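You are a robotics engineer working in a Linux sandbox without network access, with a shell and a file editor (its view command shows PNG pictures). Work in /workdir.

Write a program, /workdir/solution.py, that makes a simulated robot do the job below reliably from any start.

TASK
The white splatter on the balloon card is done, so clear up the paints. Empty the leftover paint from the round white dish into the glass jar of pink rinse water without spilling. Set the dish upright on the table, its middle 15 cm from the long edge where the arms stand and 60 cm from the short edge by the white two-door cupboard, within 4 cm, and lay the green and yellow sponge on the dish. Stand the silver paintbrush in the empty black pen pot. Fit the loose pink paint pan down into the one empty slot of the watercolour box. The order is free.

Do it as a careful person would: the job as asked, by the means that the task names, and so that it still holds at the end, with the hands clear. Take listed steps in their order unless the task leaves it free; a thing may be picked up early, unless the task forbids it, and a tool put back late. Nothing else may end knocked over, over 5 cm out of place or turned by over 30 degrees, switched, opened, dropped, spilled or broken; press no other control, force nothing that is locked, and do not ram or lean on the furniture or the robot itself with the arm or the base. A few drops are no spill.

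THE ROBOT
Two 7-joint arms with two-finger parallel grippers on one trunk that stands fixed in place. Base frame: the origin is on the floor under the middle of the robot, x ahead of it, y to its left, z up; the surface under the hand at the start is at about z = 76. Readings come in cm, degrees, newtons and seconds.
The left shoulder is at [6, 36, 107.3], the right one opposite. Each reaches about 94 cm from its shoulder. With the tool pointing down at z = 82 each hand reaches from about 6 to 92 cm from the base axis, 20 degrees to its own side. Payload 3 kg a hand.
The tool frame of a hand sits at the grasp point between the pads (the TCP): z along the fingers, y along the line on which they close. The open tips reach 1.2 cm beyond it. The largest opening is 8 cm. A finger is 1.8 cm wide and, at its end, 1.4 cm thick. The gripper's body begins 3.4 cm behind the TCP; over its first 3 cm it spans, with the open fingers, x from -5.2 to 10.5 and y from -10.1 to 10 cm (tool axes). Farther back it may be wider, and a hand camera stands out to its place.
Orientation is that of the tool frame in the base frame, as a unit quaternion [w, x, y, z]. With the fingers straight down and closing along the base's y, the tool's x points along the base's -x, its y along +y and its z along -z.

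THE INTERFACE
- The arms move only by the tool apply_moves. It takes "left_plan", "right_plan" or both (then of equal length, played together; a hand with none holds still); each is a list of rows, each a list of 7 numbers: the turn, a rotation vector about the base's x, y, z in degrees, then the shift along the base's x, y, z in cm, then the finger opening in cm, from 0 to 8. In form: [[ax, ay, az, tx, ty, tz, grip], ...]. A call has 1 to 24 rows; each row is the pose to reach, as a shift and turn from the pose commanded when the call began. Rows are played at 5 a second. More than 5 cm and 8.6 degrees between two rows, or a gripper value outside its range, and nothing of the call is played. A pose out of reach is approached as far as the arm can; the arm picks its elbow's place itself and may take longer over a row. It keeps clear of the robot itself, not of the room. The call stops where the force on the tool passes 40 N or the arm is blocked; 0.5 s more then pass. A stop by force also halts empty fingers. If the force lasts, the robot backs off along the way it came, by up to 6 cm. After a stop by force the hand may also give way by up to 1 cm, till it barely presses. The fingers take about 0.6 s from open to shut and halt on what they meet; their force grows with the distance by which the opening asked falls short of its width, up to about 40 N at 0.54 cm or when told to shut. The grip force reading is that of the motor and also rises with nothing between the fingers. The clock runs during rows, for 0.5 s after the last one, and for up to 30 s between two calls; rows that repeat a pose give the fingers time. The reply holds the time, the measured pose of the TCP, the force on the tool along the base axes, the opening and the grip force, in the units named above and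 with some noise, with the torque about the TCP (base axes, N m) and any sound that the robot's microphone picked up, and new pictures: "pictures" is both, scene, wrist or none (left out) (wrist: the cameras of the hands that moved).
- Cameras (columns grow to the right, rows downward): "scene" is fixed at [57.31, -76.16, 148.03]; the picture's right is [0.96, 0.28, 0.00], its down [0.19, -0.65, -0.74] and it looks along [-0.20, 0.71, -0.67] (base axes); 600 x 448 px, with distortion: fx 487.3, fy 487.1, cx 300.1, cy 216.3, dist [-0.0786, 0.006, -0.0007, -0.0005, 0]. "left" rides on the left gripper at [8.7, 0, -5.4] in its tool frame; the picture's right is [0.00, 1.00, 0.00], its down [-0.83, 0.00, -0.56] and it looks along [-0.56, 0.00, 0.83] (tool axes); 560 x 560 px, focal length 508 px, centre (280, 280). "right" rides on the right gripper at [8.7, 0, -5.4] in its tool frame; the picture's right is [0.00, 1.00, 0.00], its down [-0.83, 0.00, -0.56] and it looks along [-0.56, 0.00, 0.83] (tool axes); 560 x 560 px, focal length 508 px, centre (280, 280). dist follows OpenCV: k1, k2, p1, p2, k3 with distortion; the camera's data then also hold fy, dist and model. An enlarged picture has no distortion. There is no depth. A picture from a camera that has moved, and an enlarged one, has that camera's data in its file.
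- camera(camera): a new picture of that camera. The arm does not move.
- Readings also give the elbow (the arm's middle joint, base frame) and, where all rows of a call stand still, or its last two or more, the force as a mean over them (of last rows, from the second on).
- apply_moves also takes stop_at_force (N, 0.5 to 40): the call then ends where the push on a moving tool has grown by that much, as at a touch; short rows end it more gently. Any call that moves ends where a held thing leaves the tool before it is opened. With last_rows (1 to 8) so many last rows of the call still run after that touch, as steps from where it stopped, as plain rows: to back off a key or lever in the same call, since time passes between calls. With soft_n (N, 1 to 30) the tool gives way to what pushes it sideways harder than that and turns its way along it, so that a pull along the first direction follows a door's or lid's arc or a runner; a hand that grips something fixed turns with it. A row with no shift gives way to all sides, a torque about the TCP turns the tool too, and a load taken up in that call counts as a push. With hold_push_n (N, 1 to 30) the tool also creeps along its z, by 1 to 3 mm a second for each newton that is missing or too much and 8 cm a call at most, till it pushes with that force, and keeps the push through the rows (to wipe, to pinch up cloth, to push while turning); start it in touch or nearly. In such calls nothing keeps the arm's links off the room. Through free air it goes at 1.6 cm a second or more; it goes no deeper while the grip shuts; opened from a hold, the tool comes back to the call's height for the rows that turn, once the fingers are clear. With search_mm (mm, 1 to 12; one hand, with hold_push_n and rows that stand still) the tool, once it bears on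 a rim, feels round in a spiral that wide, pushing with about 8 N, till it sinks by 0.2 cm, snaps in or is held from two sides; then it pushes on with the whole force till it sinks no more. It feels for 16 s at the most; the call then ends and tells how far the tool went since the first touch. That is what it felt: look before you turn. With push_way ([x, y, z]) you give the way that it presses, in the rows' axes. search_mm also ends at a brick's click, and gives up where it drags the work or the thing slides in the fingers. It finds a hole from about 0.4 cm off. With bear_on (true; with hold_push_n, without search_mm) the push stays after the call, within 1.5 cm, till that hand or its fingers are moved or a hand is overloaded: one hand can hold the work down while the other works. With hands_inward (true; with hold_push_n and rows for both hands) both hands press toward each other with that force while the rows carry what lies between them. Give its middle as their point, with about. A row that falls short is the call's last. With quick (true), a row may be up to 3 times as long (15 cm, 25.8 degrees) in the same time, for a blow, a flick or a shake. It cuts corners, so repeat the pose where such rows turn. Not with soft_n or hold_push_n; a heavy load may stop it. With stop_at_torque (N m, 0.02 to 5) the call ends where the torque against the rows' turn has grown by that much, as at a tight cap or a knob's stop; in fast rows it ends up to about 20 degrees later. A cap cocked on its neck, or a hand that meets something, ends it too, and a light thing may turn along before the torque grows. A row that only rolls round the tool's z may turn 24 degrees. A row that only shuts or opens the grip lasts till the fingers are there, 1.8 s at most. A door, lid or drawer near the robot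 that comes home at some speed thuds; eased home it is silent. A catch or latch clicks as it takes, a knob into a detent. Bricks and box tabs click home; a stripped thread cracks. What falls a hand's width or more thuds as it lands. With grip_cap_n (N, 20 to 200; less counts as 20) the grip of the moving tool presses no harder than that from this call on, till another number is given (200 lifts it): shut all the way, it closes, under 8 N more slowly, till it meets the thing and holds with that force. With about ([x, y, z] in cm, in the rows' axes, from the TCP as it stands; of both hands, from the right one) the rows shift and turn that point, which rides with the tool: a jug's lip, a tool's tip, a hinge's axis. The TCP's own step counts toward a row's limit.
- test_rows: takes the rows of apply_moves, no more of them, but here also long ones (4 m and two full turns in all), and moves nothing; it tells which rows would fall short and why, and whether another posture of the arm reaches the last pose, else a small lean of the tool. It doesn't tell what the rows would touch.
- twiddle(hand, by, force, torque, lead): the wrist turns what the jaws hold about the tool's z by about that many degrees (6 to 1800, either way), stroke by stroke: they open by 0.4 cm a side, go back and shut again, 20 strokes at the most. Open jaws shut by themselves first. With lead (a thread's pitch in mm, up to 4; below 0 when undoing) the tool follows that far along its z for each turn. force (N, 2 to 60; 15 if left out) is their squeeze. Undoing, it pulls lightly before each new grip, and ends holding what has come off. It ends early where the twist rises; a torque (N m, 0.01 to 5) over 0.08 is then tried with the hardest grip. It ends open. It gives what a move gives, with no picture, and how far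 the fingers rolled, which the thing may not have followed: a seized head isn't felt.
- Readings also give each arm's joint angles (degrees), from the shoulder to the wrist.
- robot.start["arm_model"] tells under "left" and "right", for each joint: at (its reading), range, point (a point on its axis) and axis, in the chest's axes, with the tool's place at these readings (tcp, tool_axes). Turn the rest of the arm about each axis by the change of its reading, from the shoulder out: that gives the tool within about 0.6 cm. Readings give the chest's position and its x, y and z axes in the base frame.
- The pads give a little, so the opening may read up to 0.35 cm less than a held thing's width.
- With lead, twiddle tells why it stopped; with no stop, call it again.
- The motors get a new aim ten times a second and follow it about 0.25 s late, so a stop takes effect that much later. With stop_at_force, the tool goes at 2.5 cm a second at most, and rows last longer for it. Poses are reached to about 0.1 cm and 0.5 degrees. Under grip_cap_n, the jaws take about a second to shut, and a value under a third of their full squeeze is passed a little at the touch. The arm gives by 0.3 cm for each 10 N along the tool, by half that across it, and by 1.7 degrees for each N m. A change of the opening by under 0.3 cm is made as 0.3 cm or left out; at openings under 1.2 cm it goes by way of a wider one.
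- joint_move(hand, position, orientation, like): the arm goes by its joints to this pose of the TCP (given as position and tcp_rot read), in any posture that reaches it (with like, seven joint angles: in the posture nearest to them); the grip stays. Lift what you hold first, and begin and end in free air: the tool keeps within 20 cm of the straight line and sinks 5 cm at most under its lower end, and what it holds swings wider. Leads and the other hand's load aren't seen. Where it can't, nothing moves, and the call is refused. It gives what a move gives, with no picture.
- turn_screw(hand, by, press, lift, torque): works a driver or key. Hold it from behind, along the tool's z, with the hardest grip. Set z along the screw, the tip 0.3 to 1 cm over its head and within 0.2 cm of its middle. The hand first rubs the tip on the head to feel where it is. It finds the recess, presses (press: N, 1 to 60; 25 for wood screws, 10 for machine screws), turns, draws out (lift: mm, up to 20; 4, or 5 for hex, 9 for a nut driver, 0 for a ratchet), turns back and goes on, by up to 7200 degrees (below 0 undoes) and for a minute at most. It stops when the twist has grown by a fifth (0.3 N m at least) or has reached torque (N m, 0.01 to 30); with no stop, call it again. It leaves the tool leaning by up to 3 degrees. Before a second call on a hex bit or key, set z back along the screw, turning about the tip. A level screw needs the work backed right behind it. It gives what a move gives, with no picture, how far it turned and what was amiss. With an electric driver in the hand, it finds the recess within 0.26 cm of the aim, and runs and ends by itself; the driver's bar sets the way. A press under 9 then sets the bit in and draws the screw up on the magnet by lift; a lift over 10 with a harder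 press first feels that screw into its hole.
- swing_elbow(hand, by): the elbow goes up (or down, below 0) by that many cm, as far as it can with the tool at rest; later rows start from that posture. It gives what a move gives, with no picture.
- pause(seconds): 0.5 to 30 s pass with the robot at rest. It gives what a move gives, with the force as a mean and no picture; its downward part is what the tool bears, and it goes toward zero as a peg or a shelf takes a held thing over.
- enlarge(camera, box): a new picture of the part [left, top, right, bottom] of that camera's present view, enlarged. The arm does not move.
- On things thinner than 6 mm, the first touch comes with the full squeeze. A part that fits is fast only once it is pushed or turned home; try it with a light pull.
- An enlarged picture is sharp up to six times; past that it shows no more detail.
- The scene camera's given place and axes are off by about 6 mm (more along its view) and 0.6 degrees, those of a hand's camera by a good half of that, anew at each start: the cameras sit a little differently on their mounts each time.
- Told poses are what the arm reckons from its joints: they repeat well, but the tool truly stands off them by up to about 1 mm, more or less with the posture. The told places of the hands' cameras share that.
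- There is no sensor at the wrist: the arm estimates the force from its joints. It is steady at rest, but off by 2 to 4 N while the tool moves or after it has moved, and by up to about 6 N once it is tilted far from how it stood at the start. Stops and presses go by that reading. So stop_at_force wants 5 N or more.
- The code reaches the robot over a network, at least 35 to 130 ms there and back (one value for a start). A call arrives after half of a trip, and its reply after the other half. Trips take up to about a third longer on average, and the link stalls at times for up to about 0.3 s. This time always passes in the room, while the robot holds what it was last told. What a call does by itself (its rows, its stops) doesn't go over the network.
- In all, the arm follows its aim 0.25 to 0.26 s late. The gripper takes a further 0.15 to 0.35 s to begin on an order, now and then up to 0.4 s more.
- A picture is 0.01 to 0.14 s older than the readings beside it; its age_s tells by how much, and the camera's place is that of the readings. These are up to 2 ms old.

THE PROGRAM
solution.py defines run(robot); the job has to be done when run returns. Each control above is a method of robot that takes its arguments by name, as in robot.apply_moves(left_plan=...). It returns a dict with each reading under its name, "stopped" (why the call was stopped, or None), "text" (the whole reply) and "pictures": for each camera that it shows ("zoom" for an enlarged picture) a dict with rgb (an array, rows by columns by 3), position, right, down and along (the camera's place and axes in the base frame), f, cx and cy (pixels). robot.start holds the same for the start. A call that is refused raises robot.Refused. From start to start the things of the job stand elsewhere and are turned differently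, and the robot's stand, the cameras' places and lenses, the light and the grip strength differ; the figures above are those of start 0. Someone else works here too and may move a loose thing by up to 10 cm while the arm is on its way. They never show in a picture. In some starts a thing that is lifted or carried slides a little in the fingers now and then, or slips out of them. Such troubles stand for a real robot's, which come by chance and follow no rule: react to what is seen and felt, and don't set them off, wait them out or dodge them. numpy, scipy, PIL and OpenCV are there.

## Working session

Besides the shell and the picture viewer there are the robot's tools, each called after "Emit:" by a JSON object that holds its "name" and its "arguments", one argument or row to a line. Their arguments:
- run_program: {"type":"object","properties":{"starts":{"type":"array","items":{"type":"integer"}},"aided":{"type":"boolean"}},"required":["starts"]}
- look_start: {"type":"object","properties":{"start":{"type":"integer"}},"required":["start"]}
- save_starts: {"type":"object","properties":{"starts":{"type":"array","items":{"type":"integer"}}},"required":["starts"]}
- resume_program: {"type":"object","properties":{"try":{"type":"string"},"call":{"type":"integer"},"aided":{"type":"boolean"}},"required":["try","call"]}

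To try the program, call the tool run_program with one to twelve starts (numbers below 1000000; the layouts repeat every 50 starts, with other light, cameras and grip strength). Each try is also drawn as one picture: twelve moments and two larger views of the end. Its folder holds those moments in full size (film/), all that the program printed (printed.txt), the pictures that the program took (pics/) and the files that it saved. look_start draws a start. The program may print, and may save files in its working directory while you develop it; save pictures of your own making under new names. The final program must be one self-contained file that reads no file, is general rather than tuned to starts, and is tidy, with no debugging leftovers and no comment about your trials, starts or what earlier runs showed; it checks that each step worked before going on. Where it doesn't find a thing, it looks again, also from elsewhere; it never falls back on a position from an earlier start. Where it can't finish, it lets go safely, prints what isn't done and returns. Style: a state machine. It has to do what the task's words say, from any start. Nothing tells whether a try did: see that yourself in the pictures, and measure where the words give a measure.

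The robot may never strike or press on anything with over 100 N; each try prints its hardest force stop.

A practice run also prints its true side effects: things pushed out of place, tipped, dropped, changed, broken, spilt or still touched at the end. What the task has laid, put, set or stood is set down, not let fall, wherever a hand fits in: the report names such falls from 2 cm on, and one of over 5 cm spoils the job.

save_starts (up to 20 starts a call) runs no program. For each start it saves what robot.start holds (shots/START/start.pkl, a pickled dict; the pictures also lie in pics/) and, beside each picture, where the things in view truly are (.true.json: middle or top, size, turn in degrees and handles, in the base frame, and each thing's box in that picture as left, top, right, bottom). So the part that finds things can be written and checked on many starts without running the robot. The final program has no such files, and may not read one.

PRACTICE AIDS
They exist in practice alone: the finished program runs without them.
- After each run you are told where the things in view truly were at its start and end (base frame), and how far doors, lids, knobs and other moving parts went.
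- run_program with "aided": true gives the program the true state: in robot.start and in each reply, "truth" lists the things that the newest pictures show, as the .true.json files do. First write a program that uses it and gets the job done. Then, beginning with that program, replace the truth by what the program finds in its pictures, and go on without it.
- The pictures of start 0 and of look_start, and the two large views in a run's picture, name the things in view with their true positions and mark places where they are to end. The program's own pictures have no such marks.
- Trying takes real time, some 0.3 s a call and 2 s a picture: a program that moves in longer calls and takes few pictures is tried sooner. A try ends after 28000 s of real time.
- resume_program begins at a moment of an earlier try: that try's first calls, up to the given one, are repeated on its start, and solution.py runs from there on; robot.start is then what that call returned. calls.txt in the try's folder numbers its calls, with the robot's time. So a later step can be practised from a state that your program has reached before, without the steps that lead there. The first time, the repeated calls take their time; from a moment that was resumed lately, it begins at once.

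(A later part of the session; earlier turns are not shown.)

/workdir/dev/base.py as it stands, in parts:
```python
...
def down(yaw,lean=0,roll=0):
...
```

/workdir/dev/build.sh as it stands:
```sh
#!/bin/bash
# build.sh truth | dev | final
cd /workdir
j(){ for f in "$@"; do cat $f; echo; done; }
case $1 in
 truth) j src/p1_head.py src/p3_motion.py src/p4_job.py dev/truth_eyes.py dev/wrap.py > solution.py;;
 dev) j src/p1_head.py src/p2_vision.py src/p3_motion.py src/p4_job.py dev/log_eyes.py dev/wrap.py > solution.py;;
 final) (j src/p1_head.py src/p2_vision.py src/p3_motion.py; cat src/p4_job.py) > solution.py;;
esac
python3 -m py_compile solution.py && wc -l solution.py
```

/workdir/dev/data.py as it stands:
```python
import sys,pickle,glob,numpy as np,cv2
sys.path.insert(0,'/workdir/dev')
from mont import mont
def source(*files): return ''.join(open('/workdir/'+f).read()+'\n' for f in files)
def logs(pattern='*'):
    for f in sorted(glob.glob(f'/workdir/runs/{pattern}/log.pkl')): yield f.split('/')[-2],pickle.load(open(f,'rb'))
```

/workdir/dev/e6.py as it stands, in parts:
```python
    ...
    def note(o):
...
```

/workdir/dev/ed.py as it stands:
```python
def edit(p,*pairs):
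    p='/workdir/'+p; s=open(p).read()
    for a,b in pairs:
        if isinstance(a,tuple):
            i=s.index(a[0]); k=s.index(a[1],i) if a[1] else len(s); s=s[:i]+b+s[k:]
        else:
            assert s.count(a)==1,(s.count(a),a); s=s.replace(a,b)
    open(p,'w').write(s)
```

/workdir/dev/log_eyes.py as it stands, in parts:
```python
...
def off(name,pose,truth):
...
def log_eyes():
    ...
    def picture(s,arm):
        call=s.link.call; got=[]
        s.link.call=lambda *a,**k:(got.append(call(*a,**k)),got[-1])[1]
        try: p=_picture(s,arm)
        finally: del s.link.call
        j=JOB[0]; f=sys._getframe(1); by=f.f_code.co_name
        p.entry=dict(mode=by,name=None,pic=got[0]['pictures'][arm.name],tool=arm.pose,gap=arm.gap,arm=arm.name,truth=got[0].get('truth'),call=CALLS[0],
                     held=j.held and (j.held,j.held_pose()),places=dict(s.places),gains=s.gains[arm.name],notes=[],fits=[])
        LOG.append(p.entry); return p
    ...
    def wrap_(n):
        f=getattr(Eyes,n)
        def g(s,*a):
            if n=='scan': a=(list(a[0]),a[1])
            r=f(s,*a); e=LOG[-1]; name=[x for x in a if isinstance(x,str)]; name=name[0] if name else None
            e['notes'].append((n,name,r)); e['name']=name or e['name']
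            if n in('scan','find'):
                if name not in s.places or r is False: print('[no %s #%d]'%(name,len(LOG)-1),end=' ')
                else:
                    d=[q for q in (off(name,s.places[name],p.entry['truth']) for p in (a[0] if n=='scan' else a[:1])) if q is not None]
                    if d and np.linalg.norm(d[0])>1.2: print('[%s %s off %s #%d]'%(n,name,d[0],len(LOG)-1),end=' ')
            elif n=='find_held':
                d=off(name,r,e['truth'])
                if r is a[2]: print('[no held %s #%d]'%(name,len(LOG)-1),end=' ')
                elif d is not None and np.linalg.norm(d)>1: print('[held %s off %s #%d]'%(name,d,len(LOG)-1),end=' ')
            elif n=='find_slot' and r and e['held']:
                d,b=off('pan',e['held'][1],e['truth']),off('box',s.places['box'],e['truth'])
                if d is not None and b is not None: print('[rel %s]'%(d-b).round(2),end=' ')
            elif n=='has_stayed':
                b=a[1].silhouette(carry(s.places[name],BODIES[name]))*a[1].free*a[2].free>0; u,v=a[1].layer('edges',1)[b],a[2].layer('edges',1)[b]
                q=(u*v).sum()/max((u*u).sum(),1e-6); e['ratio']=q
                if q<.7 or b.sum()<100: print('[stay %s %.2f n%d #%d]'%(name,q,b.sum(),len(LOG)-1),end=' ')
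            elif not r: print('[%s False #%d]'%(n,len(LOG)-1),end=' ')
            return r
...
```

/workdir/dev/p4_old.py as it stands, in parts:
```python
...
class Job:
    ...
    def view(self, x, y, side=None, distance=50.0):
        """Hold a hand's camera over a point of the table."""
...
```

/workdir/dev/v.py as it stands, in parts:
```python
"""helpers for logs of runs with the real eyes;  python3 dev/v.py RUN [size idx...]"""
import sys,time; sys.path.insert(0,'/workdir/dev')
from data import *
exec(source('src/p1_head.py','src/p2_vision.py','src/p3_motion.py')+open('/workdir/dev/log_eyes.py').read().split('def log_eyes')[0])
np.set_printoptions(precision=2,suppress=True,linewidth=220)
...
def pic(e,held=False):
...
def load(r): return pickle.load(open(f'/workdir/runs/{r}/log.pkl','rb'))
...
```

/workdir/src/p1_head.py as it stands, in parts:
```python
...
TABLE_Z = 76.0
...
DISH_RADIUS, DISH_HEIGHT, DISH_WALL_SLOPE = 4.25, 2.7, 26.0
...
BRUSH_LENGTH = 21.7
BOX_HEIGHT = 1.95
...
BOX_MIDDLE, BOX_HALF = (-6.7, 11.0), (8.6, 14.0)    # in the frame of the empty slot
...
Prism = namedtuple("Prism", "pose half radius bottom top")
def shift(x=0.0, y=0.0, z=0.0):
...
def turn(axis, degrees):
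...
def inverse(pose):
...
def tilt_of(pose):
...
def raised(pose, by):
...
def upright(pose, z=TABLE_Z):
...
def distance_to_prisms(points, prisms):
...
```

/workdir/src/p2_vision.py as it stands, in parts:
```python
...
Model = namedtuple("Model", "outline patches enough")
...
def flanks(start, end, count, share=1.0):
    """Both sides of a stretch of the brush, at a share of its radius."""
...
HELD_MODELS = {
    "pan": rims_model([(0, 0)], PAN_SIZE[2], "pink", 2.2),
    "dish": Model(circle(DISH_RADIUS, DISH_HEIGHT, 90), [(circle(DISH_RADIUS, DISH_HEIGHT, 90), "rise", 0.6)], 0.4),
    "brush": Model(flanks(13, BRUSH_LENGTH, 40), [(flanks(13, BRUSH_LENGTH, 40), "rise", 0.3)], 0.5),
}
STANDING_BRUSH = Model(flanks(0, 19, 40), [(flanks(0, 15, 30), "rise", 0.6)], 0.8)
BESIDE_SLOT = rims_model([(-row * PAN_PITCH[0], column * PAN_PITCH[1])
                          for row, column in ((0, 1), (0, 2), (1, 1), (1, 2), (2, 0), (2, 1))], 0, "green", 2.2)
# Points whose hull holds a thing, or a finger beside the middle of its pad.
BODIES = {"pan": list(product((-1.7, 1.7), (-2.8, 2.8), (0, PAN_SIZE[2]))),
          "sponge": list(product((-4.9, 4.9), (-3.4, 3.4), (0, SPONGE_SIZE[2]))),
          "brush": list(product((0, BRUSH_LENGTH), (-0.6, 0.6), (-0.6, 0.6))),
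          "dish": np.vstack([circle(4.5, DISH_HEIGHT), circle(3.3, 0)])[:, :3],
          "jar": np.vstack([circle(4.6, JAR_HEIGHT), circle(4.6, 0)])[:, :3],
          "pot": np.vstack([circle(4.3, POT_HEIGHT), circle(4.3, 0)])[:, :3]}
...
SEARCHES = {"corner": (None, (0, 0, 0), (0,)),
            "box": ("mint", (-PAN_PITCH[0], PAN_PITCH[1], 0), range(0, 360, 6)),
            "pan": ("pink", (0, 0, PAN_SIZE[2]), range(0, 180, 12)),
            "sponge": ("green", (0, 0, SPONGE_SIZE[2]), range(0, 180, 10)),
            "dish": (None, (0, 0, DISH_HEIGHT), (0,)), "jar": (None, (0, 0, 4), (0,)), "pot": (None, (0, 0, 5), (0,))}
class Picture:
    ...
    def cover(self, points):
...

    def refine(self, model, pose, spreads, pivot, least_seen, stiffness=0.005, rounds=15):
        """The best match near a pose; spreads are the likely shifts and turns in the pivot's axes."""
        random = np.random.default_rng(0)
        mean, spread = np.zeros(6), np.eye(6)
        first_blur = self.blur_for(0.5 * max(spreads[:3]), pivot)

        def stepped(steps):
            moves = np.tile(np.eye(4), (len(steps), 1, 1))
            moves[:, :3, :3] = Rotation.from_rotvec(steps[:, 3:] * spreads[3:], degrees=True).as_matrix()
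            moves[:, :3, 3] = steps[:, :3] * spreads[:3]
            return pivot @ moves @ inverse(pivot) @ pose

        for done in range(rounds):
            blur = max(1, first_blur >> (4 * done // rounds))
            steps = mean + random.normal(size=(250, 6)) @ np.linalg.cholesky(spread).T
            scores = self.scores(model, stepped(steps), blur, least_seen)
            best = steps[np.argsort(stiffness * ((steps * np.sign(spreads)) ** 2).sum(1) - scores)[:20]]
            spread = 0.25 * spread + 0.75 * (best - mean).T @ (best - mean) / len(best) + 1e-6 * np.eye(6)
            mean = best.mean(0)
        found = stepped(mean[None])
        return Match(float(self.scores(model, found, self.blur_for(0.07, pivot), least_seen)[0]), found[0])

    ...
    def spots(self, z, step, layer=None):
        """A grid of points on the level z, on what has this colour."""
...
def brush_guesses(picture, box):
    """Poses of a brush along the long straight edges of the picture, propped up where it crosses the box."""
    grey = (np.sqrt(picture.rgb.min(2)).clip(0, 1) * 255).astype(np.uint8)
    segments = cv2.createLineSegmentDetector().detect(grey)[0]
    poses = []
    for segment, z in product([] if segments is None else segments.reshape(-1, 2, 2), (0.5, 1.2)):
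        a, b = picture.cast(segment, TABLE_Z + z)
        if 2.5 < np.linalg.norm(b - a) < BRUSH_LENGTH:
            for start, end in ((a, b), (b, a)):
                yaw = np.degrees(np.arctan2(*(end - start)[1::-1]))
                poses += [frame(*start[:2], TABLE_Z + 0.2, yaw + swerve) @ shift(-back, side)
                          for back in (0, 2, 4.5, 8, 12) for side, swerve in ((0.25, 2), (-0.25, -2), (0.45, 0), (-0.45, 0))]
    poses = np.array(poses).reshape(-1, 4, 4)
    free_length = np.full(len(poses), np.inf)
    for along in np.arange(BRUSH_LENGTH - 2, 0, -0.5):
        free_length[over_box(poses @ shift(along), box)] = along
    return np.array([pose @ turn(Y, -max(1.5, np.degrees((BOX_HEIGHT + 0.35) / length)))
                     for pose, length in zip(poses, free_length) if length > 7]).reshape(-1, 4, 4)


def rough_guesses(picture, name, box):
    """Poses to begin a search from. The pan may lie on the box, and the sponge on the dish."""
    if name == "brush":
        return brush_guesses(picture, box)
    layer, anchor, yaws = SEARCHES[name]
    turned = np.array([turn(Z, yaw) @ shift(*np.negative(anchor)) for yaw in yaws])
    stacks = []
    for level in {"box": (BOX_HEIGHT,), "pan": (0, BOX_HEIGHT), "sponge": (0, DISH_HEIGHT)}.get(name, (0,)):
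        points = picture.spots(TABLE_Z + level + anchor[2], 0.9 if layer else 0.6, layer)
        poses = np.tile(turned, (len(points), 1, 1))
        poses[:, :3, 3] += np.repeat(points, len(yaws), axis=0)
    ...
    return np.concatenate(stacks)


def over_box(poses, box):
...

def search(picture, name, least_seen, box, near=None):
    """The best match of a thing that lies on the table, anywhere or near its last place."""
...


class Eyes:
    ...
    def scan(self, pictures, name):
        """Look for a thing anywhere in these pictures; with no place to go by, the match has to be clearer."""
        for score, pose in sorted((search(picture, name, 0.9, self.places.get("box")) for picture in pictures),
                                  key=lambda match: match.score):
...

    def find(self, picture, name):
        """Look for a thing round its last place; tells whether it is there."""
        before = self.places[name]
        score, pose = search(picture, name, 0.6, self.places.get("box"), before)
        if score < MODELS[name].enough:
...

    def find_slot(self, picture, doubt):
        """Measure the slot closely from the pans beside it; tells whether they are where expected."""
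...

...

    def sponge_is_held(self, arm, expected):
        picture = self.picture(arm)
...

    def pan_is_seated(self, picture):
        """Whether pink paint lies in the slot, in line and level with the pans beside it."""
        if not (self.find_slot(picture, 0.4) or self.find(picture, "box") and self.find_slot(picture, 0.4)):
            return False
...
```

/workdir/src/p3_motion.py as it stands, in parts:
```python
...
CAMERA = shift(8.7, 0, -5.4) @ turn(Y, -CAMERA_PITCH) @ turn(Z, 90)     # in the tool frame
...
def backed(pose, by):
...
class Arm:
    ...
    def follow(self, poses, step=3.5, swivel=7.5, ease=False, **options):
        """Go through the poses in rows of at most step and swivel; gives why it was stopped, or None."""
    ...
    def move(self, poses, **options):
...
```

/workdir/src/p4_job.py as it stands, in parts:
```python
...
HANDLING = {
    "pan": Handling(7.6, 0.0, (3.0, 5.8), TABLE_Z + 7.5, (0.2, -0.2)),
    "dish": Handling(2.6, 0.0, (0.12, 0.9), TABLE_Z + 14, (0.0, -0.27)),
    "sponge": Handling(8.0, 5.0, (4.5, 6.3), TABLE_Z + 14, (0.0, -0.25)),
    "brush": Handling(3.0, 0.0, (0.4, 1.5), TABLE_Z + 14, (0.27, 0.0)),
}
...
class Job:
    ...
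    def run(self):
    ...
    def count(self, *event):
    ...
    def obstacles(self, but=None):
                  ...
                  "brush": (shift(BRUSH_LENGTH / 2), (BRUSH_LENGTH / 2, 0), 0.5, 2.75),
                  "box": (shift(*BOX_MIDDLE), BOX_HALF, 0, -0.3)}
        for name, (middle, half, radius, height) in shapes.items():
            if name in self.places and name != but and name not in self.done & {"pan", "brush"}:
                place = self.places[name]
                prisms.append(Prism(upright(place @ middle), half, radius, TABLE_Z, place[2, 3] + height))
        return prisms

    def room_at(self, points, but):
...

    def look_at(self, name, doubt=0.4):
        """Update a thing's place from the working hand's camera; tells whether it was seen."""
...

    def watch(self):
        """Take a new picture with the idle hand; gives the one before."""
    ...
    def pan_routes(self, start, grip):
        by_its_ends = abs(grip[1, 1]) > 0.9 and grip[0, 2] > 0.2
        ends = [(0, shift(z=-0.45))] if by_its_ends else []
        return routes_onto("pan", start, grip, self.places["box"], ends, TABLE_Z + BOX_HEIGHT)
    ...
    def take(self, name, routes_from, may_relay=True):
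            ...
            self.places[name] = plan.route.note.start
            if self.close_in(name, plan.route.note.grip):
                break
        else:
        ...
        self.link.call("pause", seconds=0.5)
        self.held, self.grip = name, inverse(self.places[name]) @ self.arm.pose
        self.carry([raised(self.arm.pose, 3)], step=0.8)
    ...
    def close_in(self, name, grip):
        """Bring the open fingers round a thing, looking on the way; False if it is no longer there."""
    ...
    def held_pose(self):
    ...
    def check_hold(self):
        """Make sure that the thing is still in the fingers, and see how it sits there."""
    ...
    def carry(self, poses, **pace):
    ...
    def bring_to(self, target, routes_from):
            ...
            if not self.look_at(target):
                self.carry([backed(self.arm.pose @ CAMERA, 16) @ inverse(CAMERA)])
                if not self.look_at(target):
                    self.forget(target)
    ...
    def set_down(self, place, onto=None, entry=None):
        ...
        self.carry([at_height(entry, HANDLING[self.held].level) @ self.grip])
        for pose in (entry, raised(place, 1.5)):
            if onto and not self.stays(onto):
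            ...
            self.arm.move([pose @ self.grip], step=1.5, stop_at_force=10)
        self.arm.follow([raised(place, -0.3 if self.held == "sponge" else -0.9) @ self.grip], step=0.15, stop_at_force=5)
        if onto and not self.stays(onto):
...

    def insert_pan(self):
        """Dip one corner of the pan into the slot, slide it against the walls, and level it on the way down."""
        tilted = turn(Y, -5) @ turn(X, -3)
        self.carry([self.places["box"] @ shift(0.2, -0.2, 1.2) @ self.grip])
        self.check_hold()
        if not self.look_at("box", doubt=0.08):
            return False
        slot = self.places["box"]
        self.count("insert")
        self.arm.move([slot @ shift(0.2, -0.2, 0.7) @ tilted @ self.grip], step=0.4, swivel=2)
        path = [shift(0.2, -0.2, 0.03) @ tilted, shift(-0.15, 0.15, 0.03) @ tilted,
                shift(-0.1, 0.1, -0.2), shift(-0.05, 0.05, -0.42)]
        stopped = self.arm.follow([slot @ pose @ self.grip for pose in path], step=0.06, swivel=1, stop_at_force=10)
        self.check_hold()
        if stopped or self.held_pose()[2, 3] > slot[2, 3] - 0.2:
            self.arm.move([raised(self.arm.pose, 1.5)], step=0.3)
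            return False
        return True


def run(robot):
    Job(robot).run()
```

View /workdir/view/a.png

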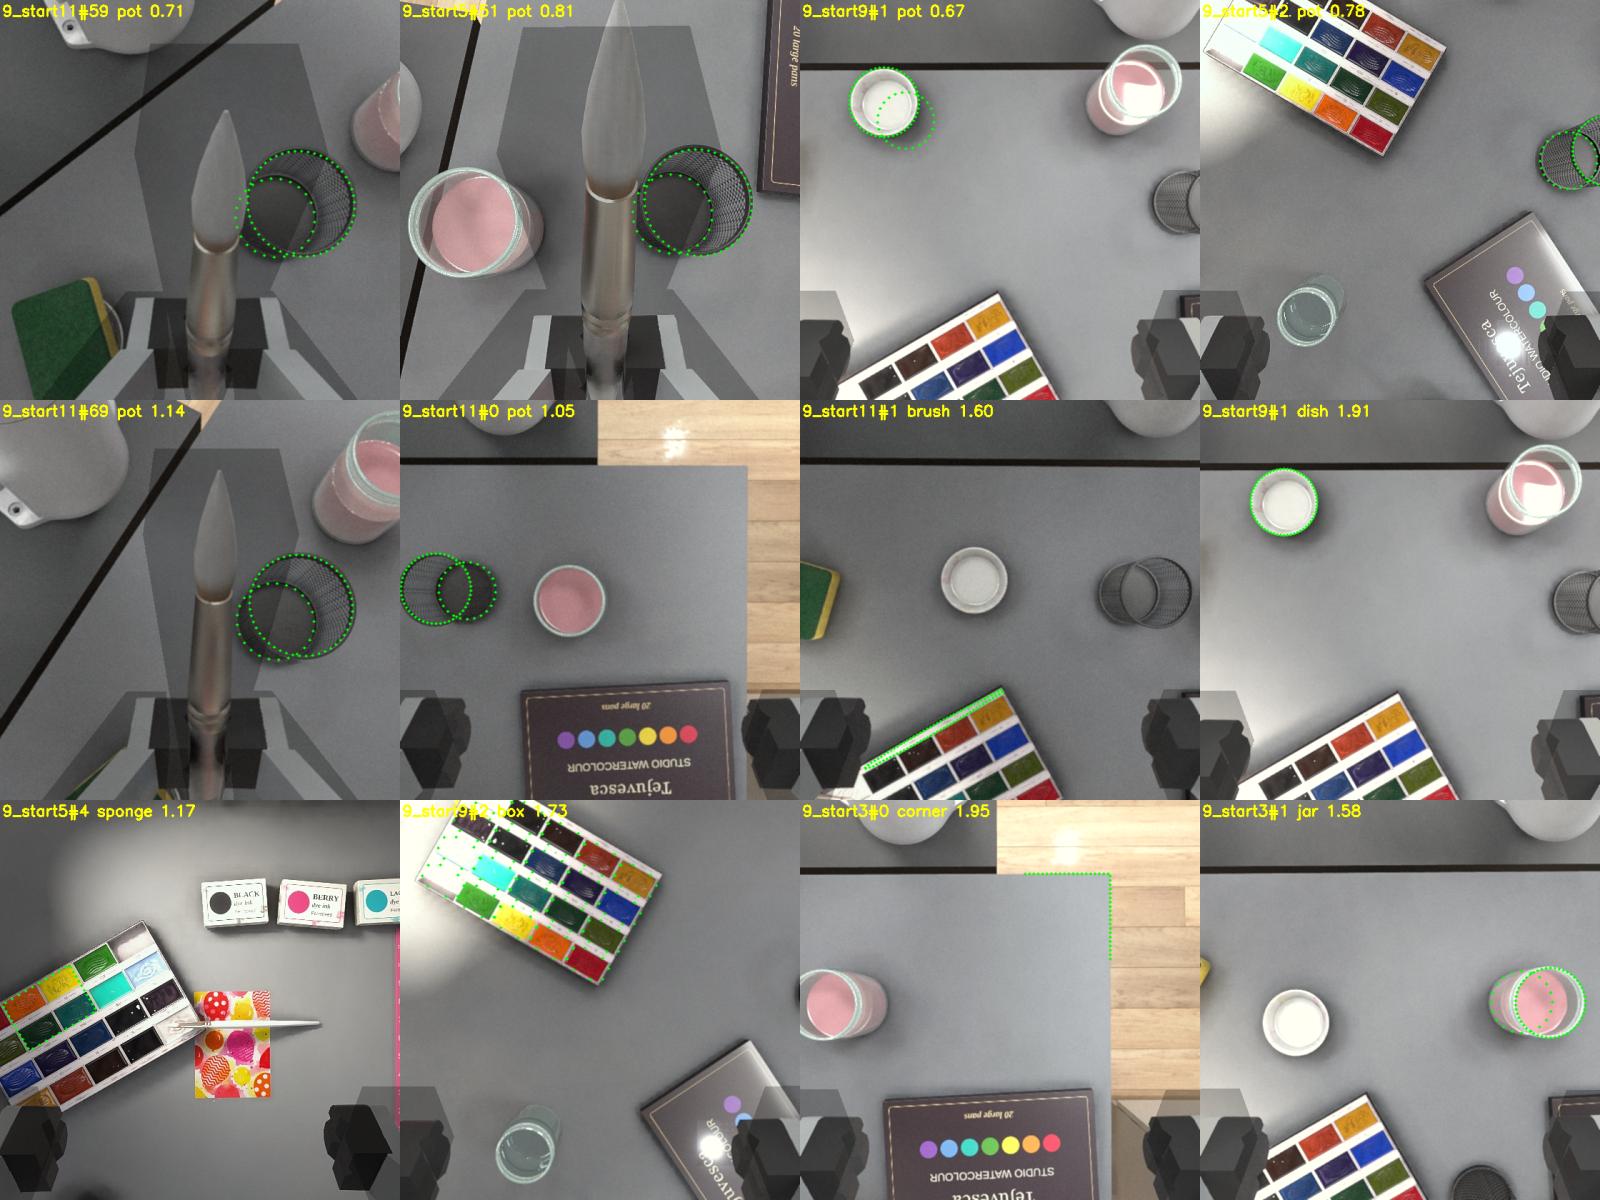

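```bash
cd /workdir && export OMP_NUM_THREADS=1 OPENBLAS_NUM_THREADS=1 && cat > /tmp/e.py <<'E'
import sys; sys.path.insert(0,'/workdir/dev')
from ed import edit
edit('src/p2_vision.py',
('''    "brush": Model(flanks(13, BRUSH_LENGTH, 40), [(flanks(13, BRUSH_LENGTH, 40), "rise", 0.3)], 0.5),
''',''),
('0, "green", 2.2)','0, "green", 2.8)'),
('''"brush": list(product((0, BRUSH_LENGTH), (-0.6, 0.6), (-0.6, 0.6))),''',
 '''"brush": [*product((0, 17), (-0.6, 0.6), (-0.6, 0.6)), *product((BRUSH_LENGTH,), (-0.3, 0.3), (0,))],'''),
('''        free_length[over_box(poses @ shift(along), box)] = along
''','''        free_length[distance_to_box(poses @ shift(along), box) <= 0] = along
    free_length[distance_to_box(poses @ shift(2), box) < 2] = 0
'''),
(('def rough_guesses','def search'),'''def rough_guesses(picture, name, places):
    """Poses to begin a search from, clear of other things; but the pan may lie on the box, the sponge on the dish."""
    box = places.get("box")
    if name == "brush":
        return brush_guesses(picture, box)
    layer, anchor, yaws = SEARCHES[name]
    turned = np.array([turn(Z, yaw) @ shift(*np.negative(anchor)) for yaw in yaws])
    vessels = [Prism(places[other], (0, 0), 6, -np.inf, np.inf) for other in ("jar", "pot") if other in places.keys() - {name}]
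    stacks = []
    for level in {"box": (BOX_HEIGHT,), "pan": (0, BOX_HEIGHT), "sponge": (0, DISH_HEIGHT)}.get(name, (0,)):
        points = picture.spots(TABLE_Z + level + anchor[2], 0.9 if layer else 0.6, layer)
        poses = np.tile(turned, (len(points), 1, 1))
        poses[:, :3, 3] += np.repeat(points, len(yaws), axis=0)
        if name == "pan":
            poses = poses[(distance_to_box(poses, box) <= 0) == (level > 0)]
        elif name != "box":
            poses = poses[(distance_to_box(poses, box) > 2) & (distance_to_prisms(poses[:, :3, 3], vessels) > 0)]
        stacks.append(poses)
    return np.concatenate(stacks)


def distance_to_box(poses, box):
    outline = [] if box is None else [Prism(box @ shift(*BOX_MIDDLE), BOX_HALF, 0.3, -np.inf, np.inf)]
    return distance_to_prisms(poses[:, :3, 3], outline)


'''),
('def search(picture, name, least_seen, box, near=None):','def search(picture, name, least_seen, places, near=None):'),
('rough_guesses(picture, name, box)\n    if near','rough_guesses(picture, name, places)\n    if near'),
('search(picture, name, 0.9, self.places.get("box"))','search(picture, name, 0.9, self.places)'),
('search(picture, name, 0.6, self.places.get("box"), before)','search(picture, name, 0.6, self.places, before)'),
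(('    def find_slot','    def sponge_is_held'),'''    def find_slot(self, picture, doubt=(0.4, 0.4, 0.3, 0, 0, 1)):
        """Measure the slot closely from the pans beside it; tells whether they are where expected."""
        before = self.places["box"]
        score, pose = picture.refine(BESIDE_SLOT, before, doubt, before, 0.04)
        if score > BESIDE_SLOT.enough:
            self.places["box"] = pose
        return score > BESIDE_SLOT.enough

    def find_held(self, arm, name, expected):
        """The pose of the thing in the fingers; the expected one if it cannot be made out."""
        model, least_seen, rocking = HELD_MODELS[name], *{"pan": (0.9, 0), "dish": (0.3, 1.5)}[name]
        score, pose = self.picture(arm).refine(model, expected, (0.35, 0.3, 0.35, rocking, 4, rocking), arm.pose, least_seen)
        return pose if score > model.enough else expected

'''),
('self.find_slot(picture, 0.4) or self.find(picture, "box") and self.find_slot(picture, 0.4)','self.find_slot(picture) or self.find(picture, "box") and self.find_slot(picture)'),
('def refine(self, model, pose, spreads, pivot, least_seen, stiffness=0.005, rounds=15):','def refine(self, model, pose, spreads, pivot, least_seen, rounds=15):'),
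('np.argsort(stiffness * ','np.argsort(0.005 * '),
)
edit('src/p4_job.py',
('(0.27, 0.0)','(0.29, 0.0)'),
(('    def look_at','    def watch'),'''    def view(self):
        """A picture from the working hand, with what it holds covered."""
        picture = self.eyes.picture(self.arm)
        if self.held:
            picture.cover(carry(self.held_pose(), BODIES[self.held]))
        return picture

    def look_at(self, name):
        """Update a thing's place from the working hand's camera; tells whether it was seen."""
        picture = self.view()
        if name != "box":
            return self.eyes.find(picture, name)
        return self.eyes.find_slot(picture) or self.eyes.find(picture, "box") and self.eyes.find_slot(picture)

'''),
('ends = [(0, shift(z=-0.45))] if by_its_ends','ends = [(0, shift(z=0.7))] if by_its_ends'),
('''                self.carry([backed(self.arm.pose @ CAMERA, 16) @ inverse(CAMERA)])
''','''                ray = (self.arm.pose @ CAMERA)[:3, :3] @ (*HANDLING[self.held].window, 1)
                self.carry([shift(*(-16 * ray)) @ self.arm.pose])
'''),
('''            if self.close_in(name, plan.route.note.grip):
''','''            grip = plan.route.note.grip
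            if self.close_in(name, grip):
'''),
('self.held, self.grip = name, inverse(self.places[name]) @ self.arm.pose','self.held, self.grip = name, grip'),
('for pose in (entry, raised(place, 1.5)):','for pose in (entry, raised(place, 2)):'),
('-0.3 if self.held == "sponge" else -0.9','-0.3 if self.held == "sponge" else -1.4'),
('''"box": (shift(*BOX_MIDDLE), BOX_HALF, 0, -0.3)}''','''"box": (shift(*BOX_MIDDLE), BOX_HALF, 0, BOX_HEIGHT - 0.3)}'''),
('''                place = self.places[name]
                prisms.append(Prism(upright(place @ middle), half, radius, TABLE_Z, place[2, 3] + height))
''','''                place = self.places[name]
                level = TABLE_Z if name == "box" else place[2, 3]
                prisms.append(Prism(upright(place @ middle), half, radius, TABLE_Z, level + height))
'''),
(('    def insert_pan','def run(robot)'),'''    def insert_pan(self):
        """Dip one corner of the pan into the slot, slide it against the walls, and level it on the way down."""
        tilted = turn(Y, -7) @ turn(X, -4.2)
        self.carry([self.places["box"] @ shift(0.25, -0.25, 1.2) @ self.grip])
        self.check_hold()
        if not self.eyes.find_slot(self.view(), doubt=(0.08, 0.08, 0, 0, 0, 0)):
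            return False
        slot = self.places["box"]
        self.count("insert")
        self.arm.move([slot @ shift(0.25, -0.25, 0.8) @ tilted @ self.grip], step=0.4, swivel=2)
        path = [shift(0.25, -0.25, 0.03) @ tilted, shift(-0.17, 0.17, 0.03) @ tilted,
                shift(-0.1, 0.1, -0.22), shift(-0.05, 0.05, -0.42)]
        self.arm.follow([slot @ pose @ self.grip for pose in path], step=0.06, swivel=1, stop_at_force=10)
        self.check_hold()
        if self.held_pose()[2, 3] > slot[2, 3] - 0.2 or tilt_of(self.held_pose()) > 4:
            self.arm.move([raised(self.arm.pose, 1.5)], step=0.3)
            return False
        return True


'''))
edit('dev/log_eyes.py',
("def g(s,*a):","def g(s,*a,**k):"),("r=f(s,*a);","r=f(s,*a,**k);"),
("f=sys._getframe(1); by=f.f_code.co_name","f=sys._getframe(1); by=f.f_code.co_name; by='look_at' if by=='view' else by"),
("gap=arm.gap,","gap=arm.gap,joints=arm.joints,"))
E
python3 /tmp/e.py && cat > dev/t1.py <<'E'
from v import *
for r,L in logs('01[89]*'):
    for i,e in enumerate(L):
        if e['mode']=='look_at' and e['held'] and e['held'][0]=='brush':
            m=search(pic(e,True),'pot',.6,e['places'],e['places']['pot']); print(r,i,'%.2f'%m.score,off('pot',m.pose,e['truth']))
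for r,i,k in [('019_start11',1,'brush'),('019_start9',1,'dish'),('019_start5',4,'sponge'),('019_start9',1,'pot')]:
    L=load(r); e=L[i]; print(r,i,k,search(pic(e),k,.9,L[6]['places']).score,[(round(s,2),p[:2,3]) for kk,s,p in e['fits'] if kk==k])
E
python3 dev/t1.py
```

```text
018_start3 72 1.12 [-0.14  0.53  0.  ]
018_start5 149 1.20 [0.24 0.33 0.  ]
018_start9 125 1.18 [0.07 0.42 0.  ]
019_start11 59 1.19 [ 0.15 -0.34  0.  ]
019_start11 60 0.86 [ 0.01 -0.49  0.  ]
019_start11 69 1.13 [-0.02 -0.5   0.  ]
019_start11 75 1.18 [-0.01 -0.45  0.  ]
019_start3 45 1.10 [-0.34  0.37  0.  ]
019_start5 51 1.28 [-0.06  0.36  0.  ]
019_start9 51 1.19 [0.07 0.46 0.  ]
019_start11 1 brush 1.568154215812683 [(1.43, array([45.45, 19.58])), (1.0, array([57.87, -4.57])), (1.55, array([47.49, 16.01])), (1.6, array([48.4 , 14.53])), (1.07, array([16.69, 41.31])), (1.57, array([46.51, 17.83]))]
019_start9 1 dish 1.920156478881836 [(1.91, array([23.43, -0.84])), (1.6, array([22.21, 31.09])), (0.85, array([20.11, 32.82])), (0.92, array([23.36, 29.62]))]
019_start5 4 sponge 0.0 [(0.64, array([61.2,  6. ])), (0.63, array([62.11,  4.34])), (0.49, array([61.94,  7.44])), (1.17, array([64.91,  4.29]))]
019_start9 1 pot 0.6656389832496643 [(0.63, array([36.43, 34.76])), (0.67, array([25.  ,  1.01])), (0.55, array([36.37, 38.83])), (0.53, array([17.62, 22.71]))]
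```

```bash
cd /workdir && export OMP_NUM_THREADS=1 OPENBLAS_NUM_THREADS=1 && cat > /tmp/e.py <<'E'
import sys; sys.path.insert(0,'/workdir/dev')
from ed import edit
edit('src/p2_vision.py',
('''    poses = np.array(poses).reshape(-1, 4, 4)
''','''    poses = np.array(poses).reshape(-1, 4, 4)
    poses = poses[(distance_to_box(poses, box) > 1) & (distance_to_box(poses @ shift(7), box) > 1.5)]
'''),
('''    free_length[distance_to_box(poses @ shift(2), box) < 2] = 0
''',''),
('np.arange(BRUSH_LENGTH - 2, 0, -0.5)','np.arange(BRUSH_LENGTH - 2, 7, -0.5)'),
('zip(poses, free_length) if length > 7]','zip(poses, free_length)]'))
E
python3 /tmp/e.py && python3 dev/t1.py | tail -4 | cut -c1-50; bash dev/build.sh dev
```

```text
019_start11 1 brush 1.0726364850997925 [(1.43, arr
019_start9 1 dish 1.920156478881836 [(1.91, array(
019_start5 4 sponge 0.0 [(0.64, array([61.2,  6. ]
019_start9 1 pot 0.6656389832496643 [(0.63, array(
1615 solution.py
```

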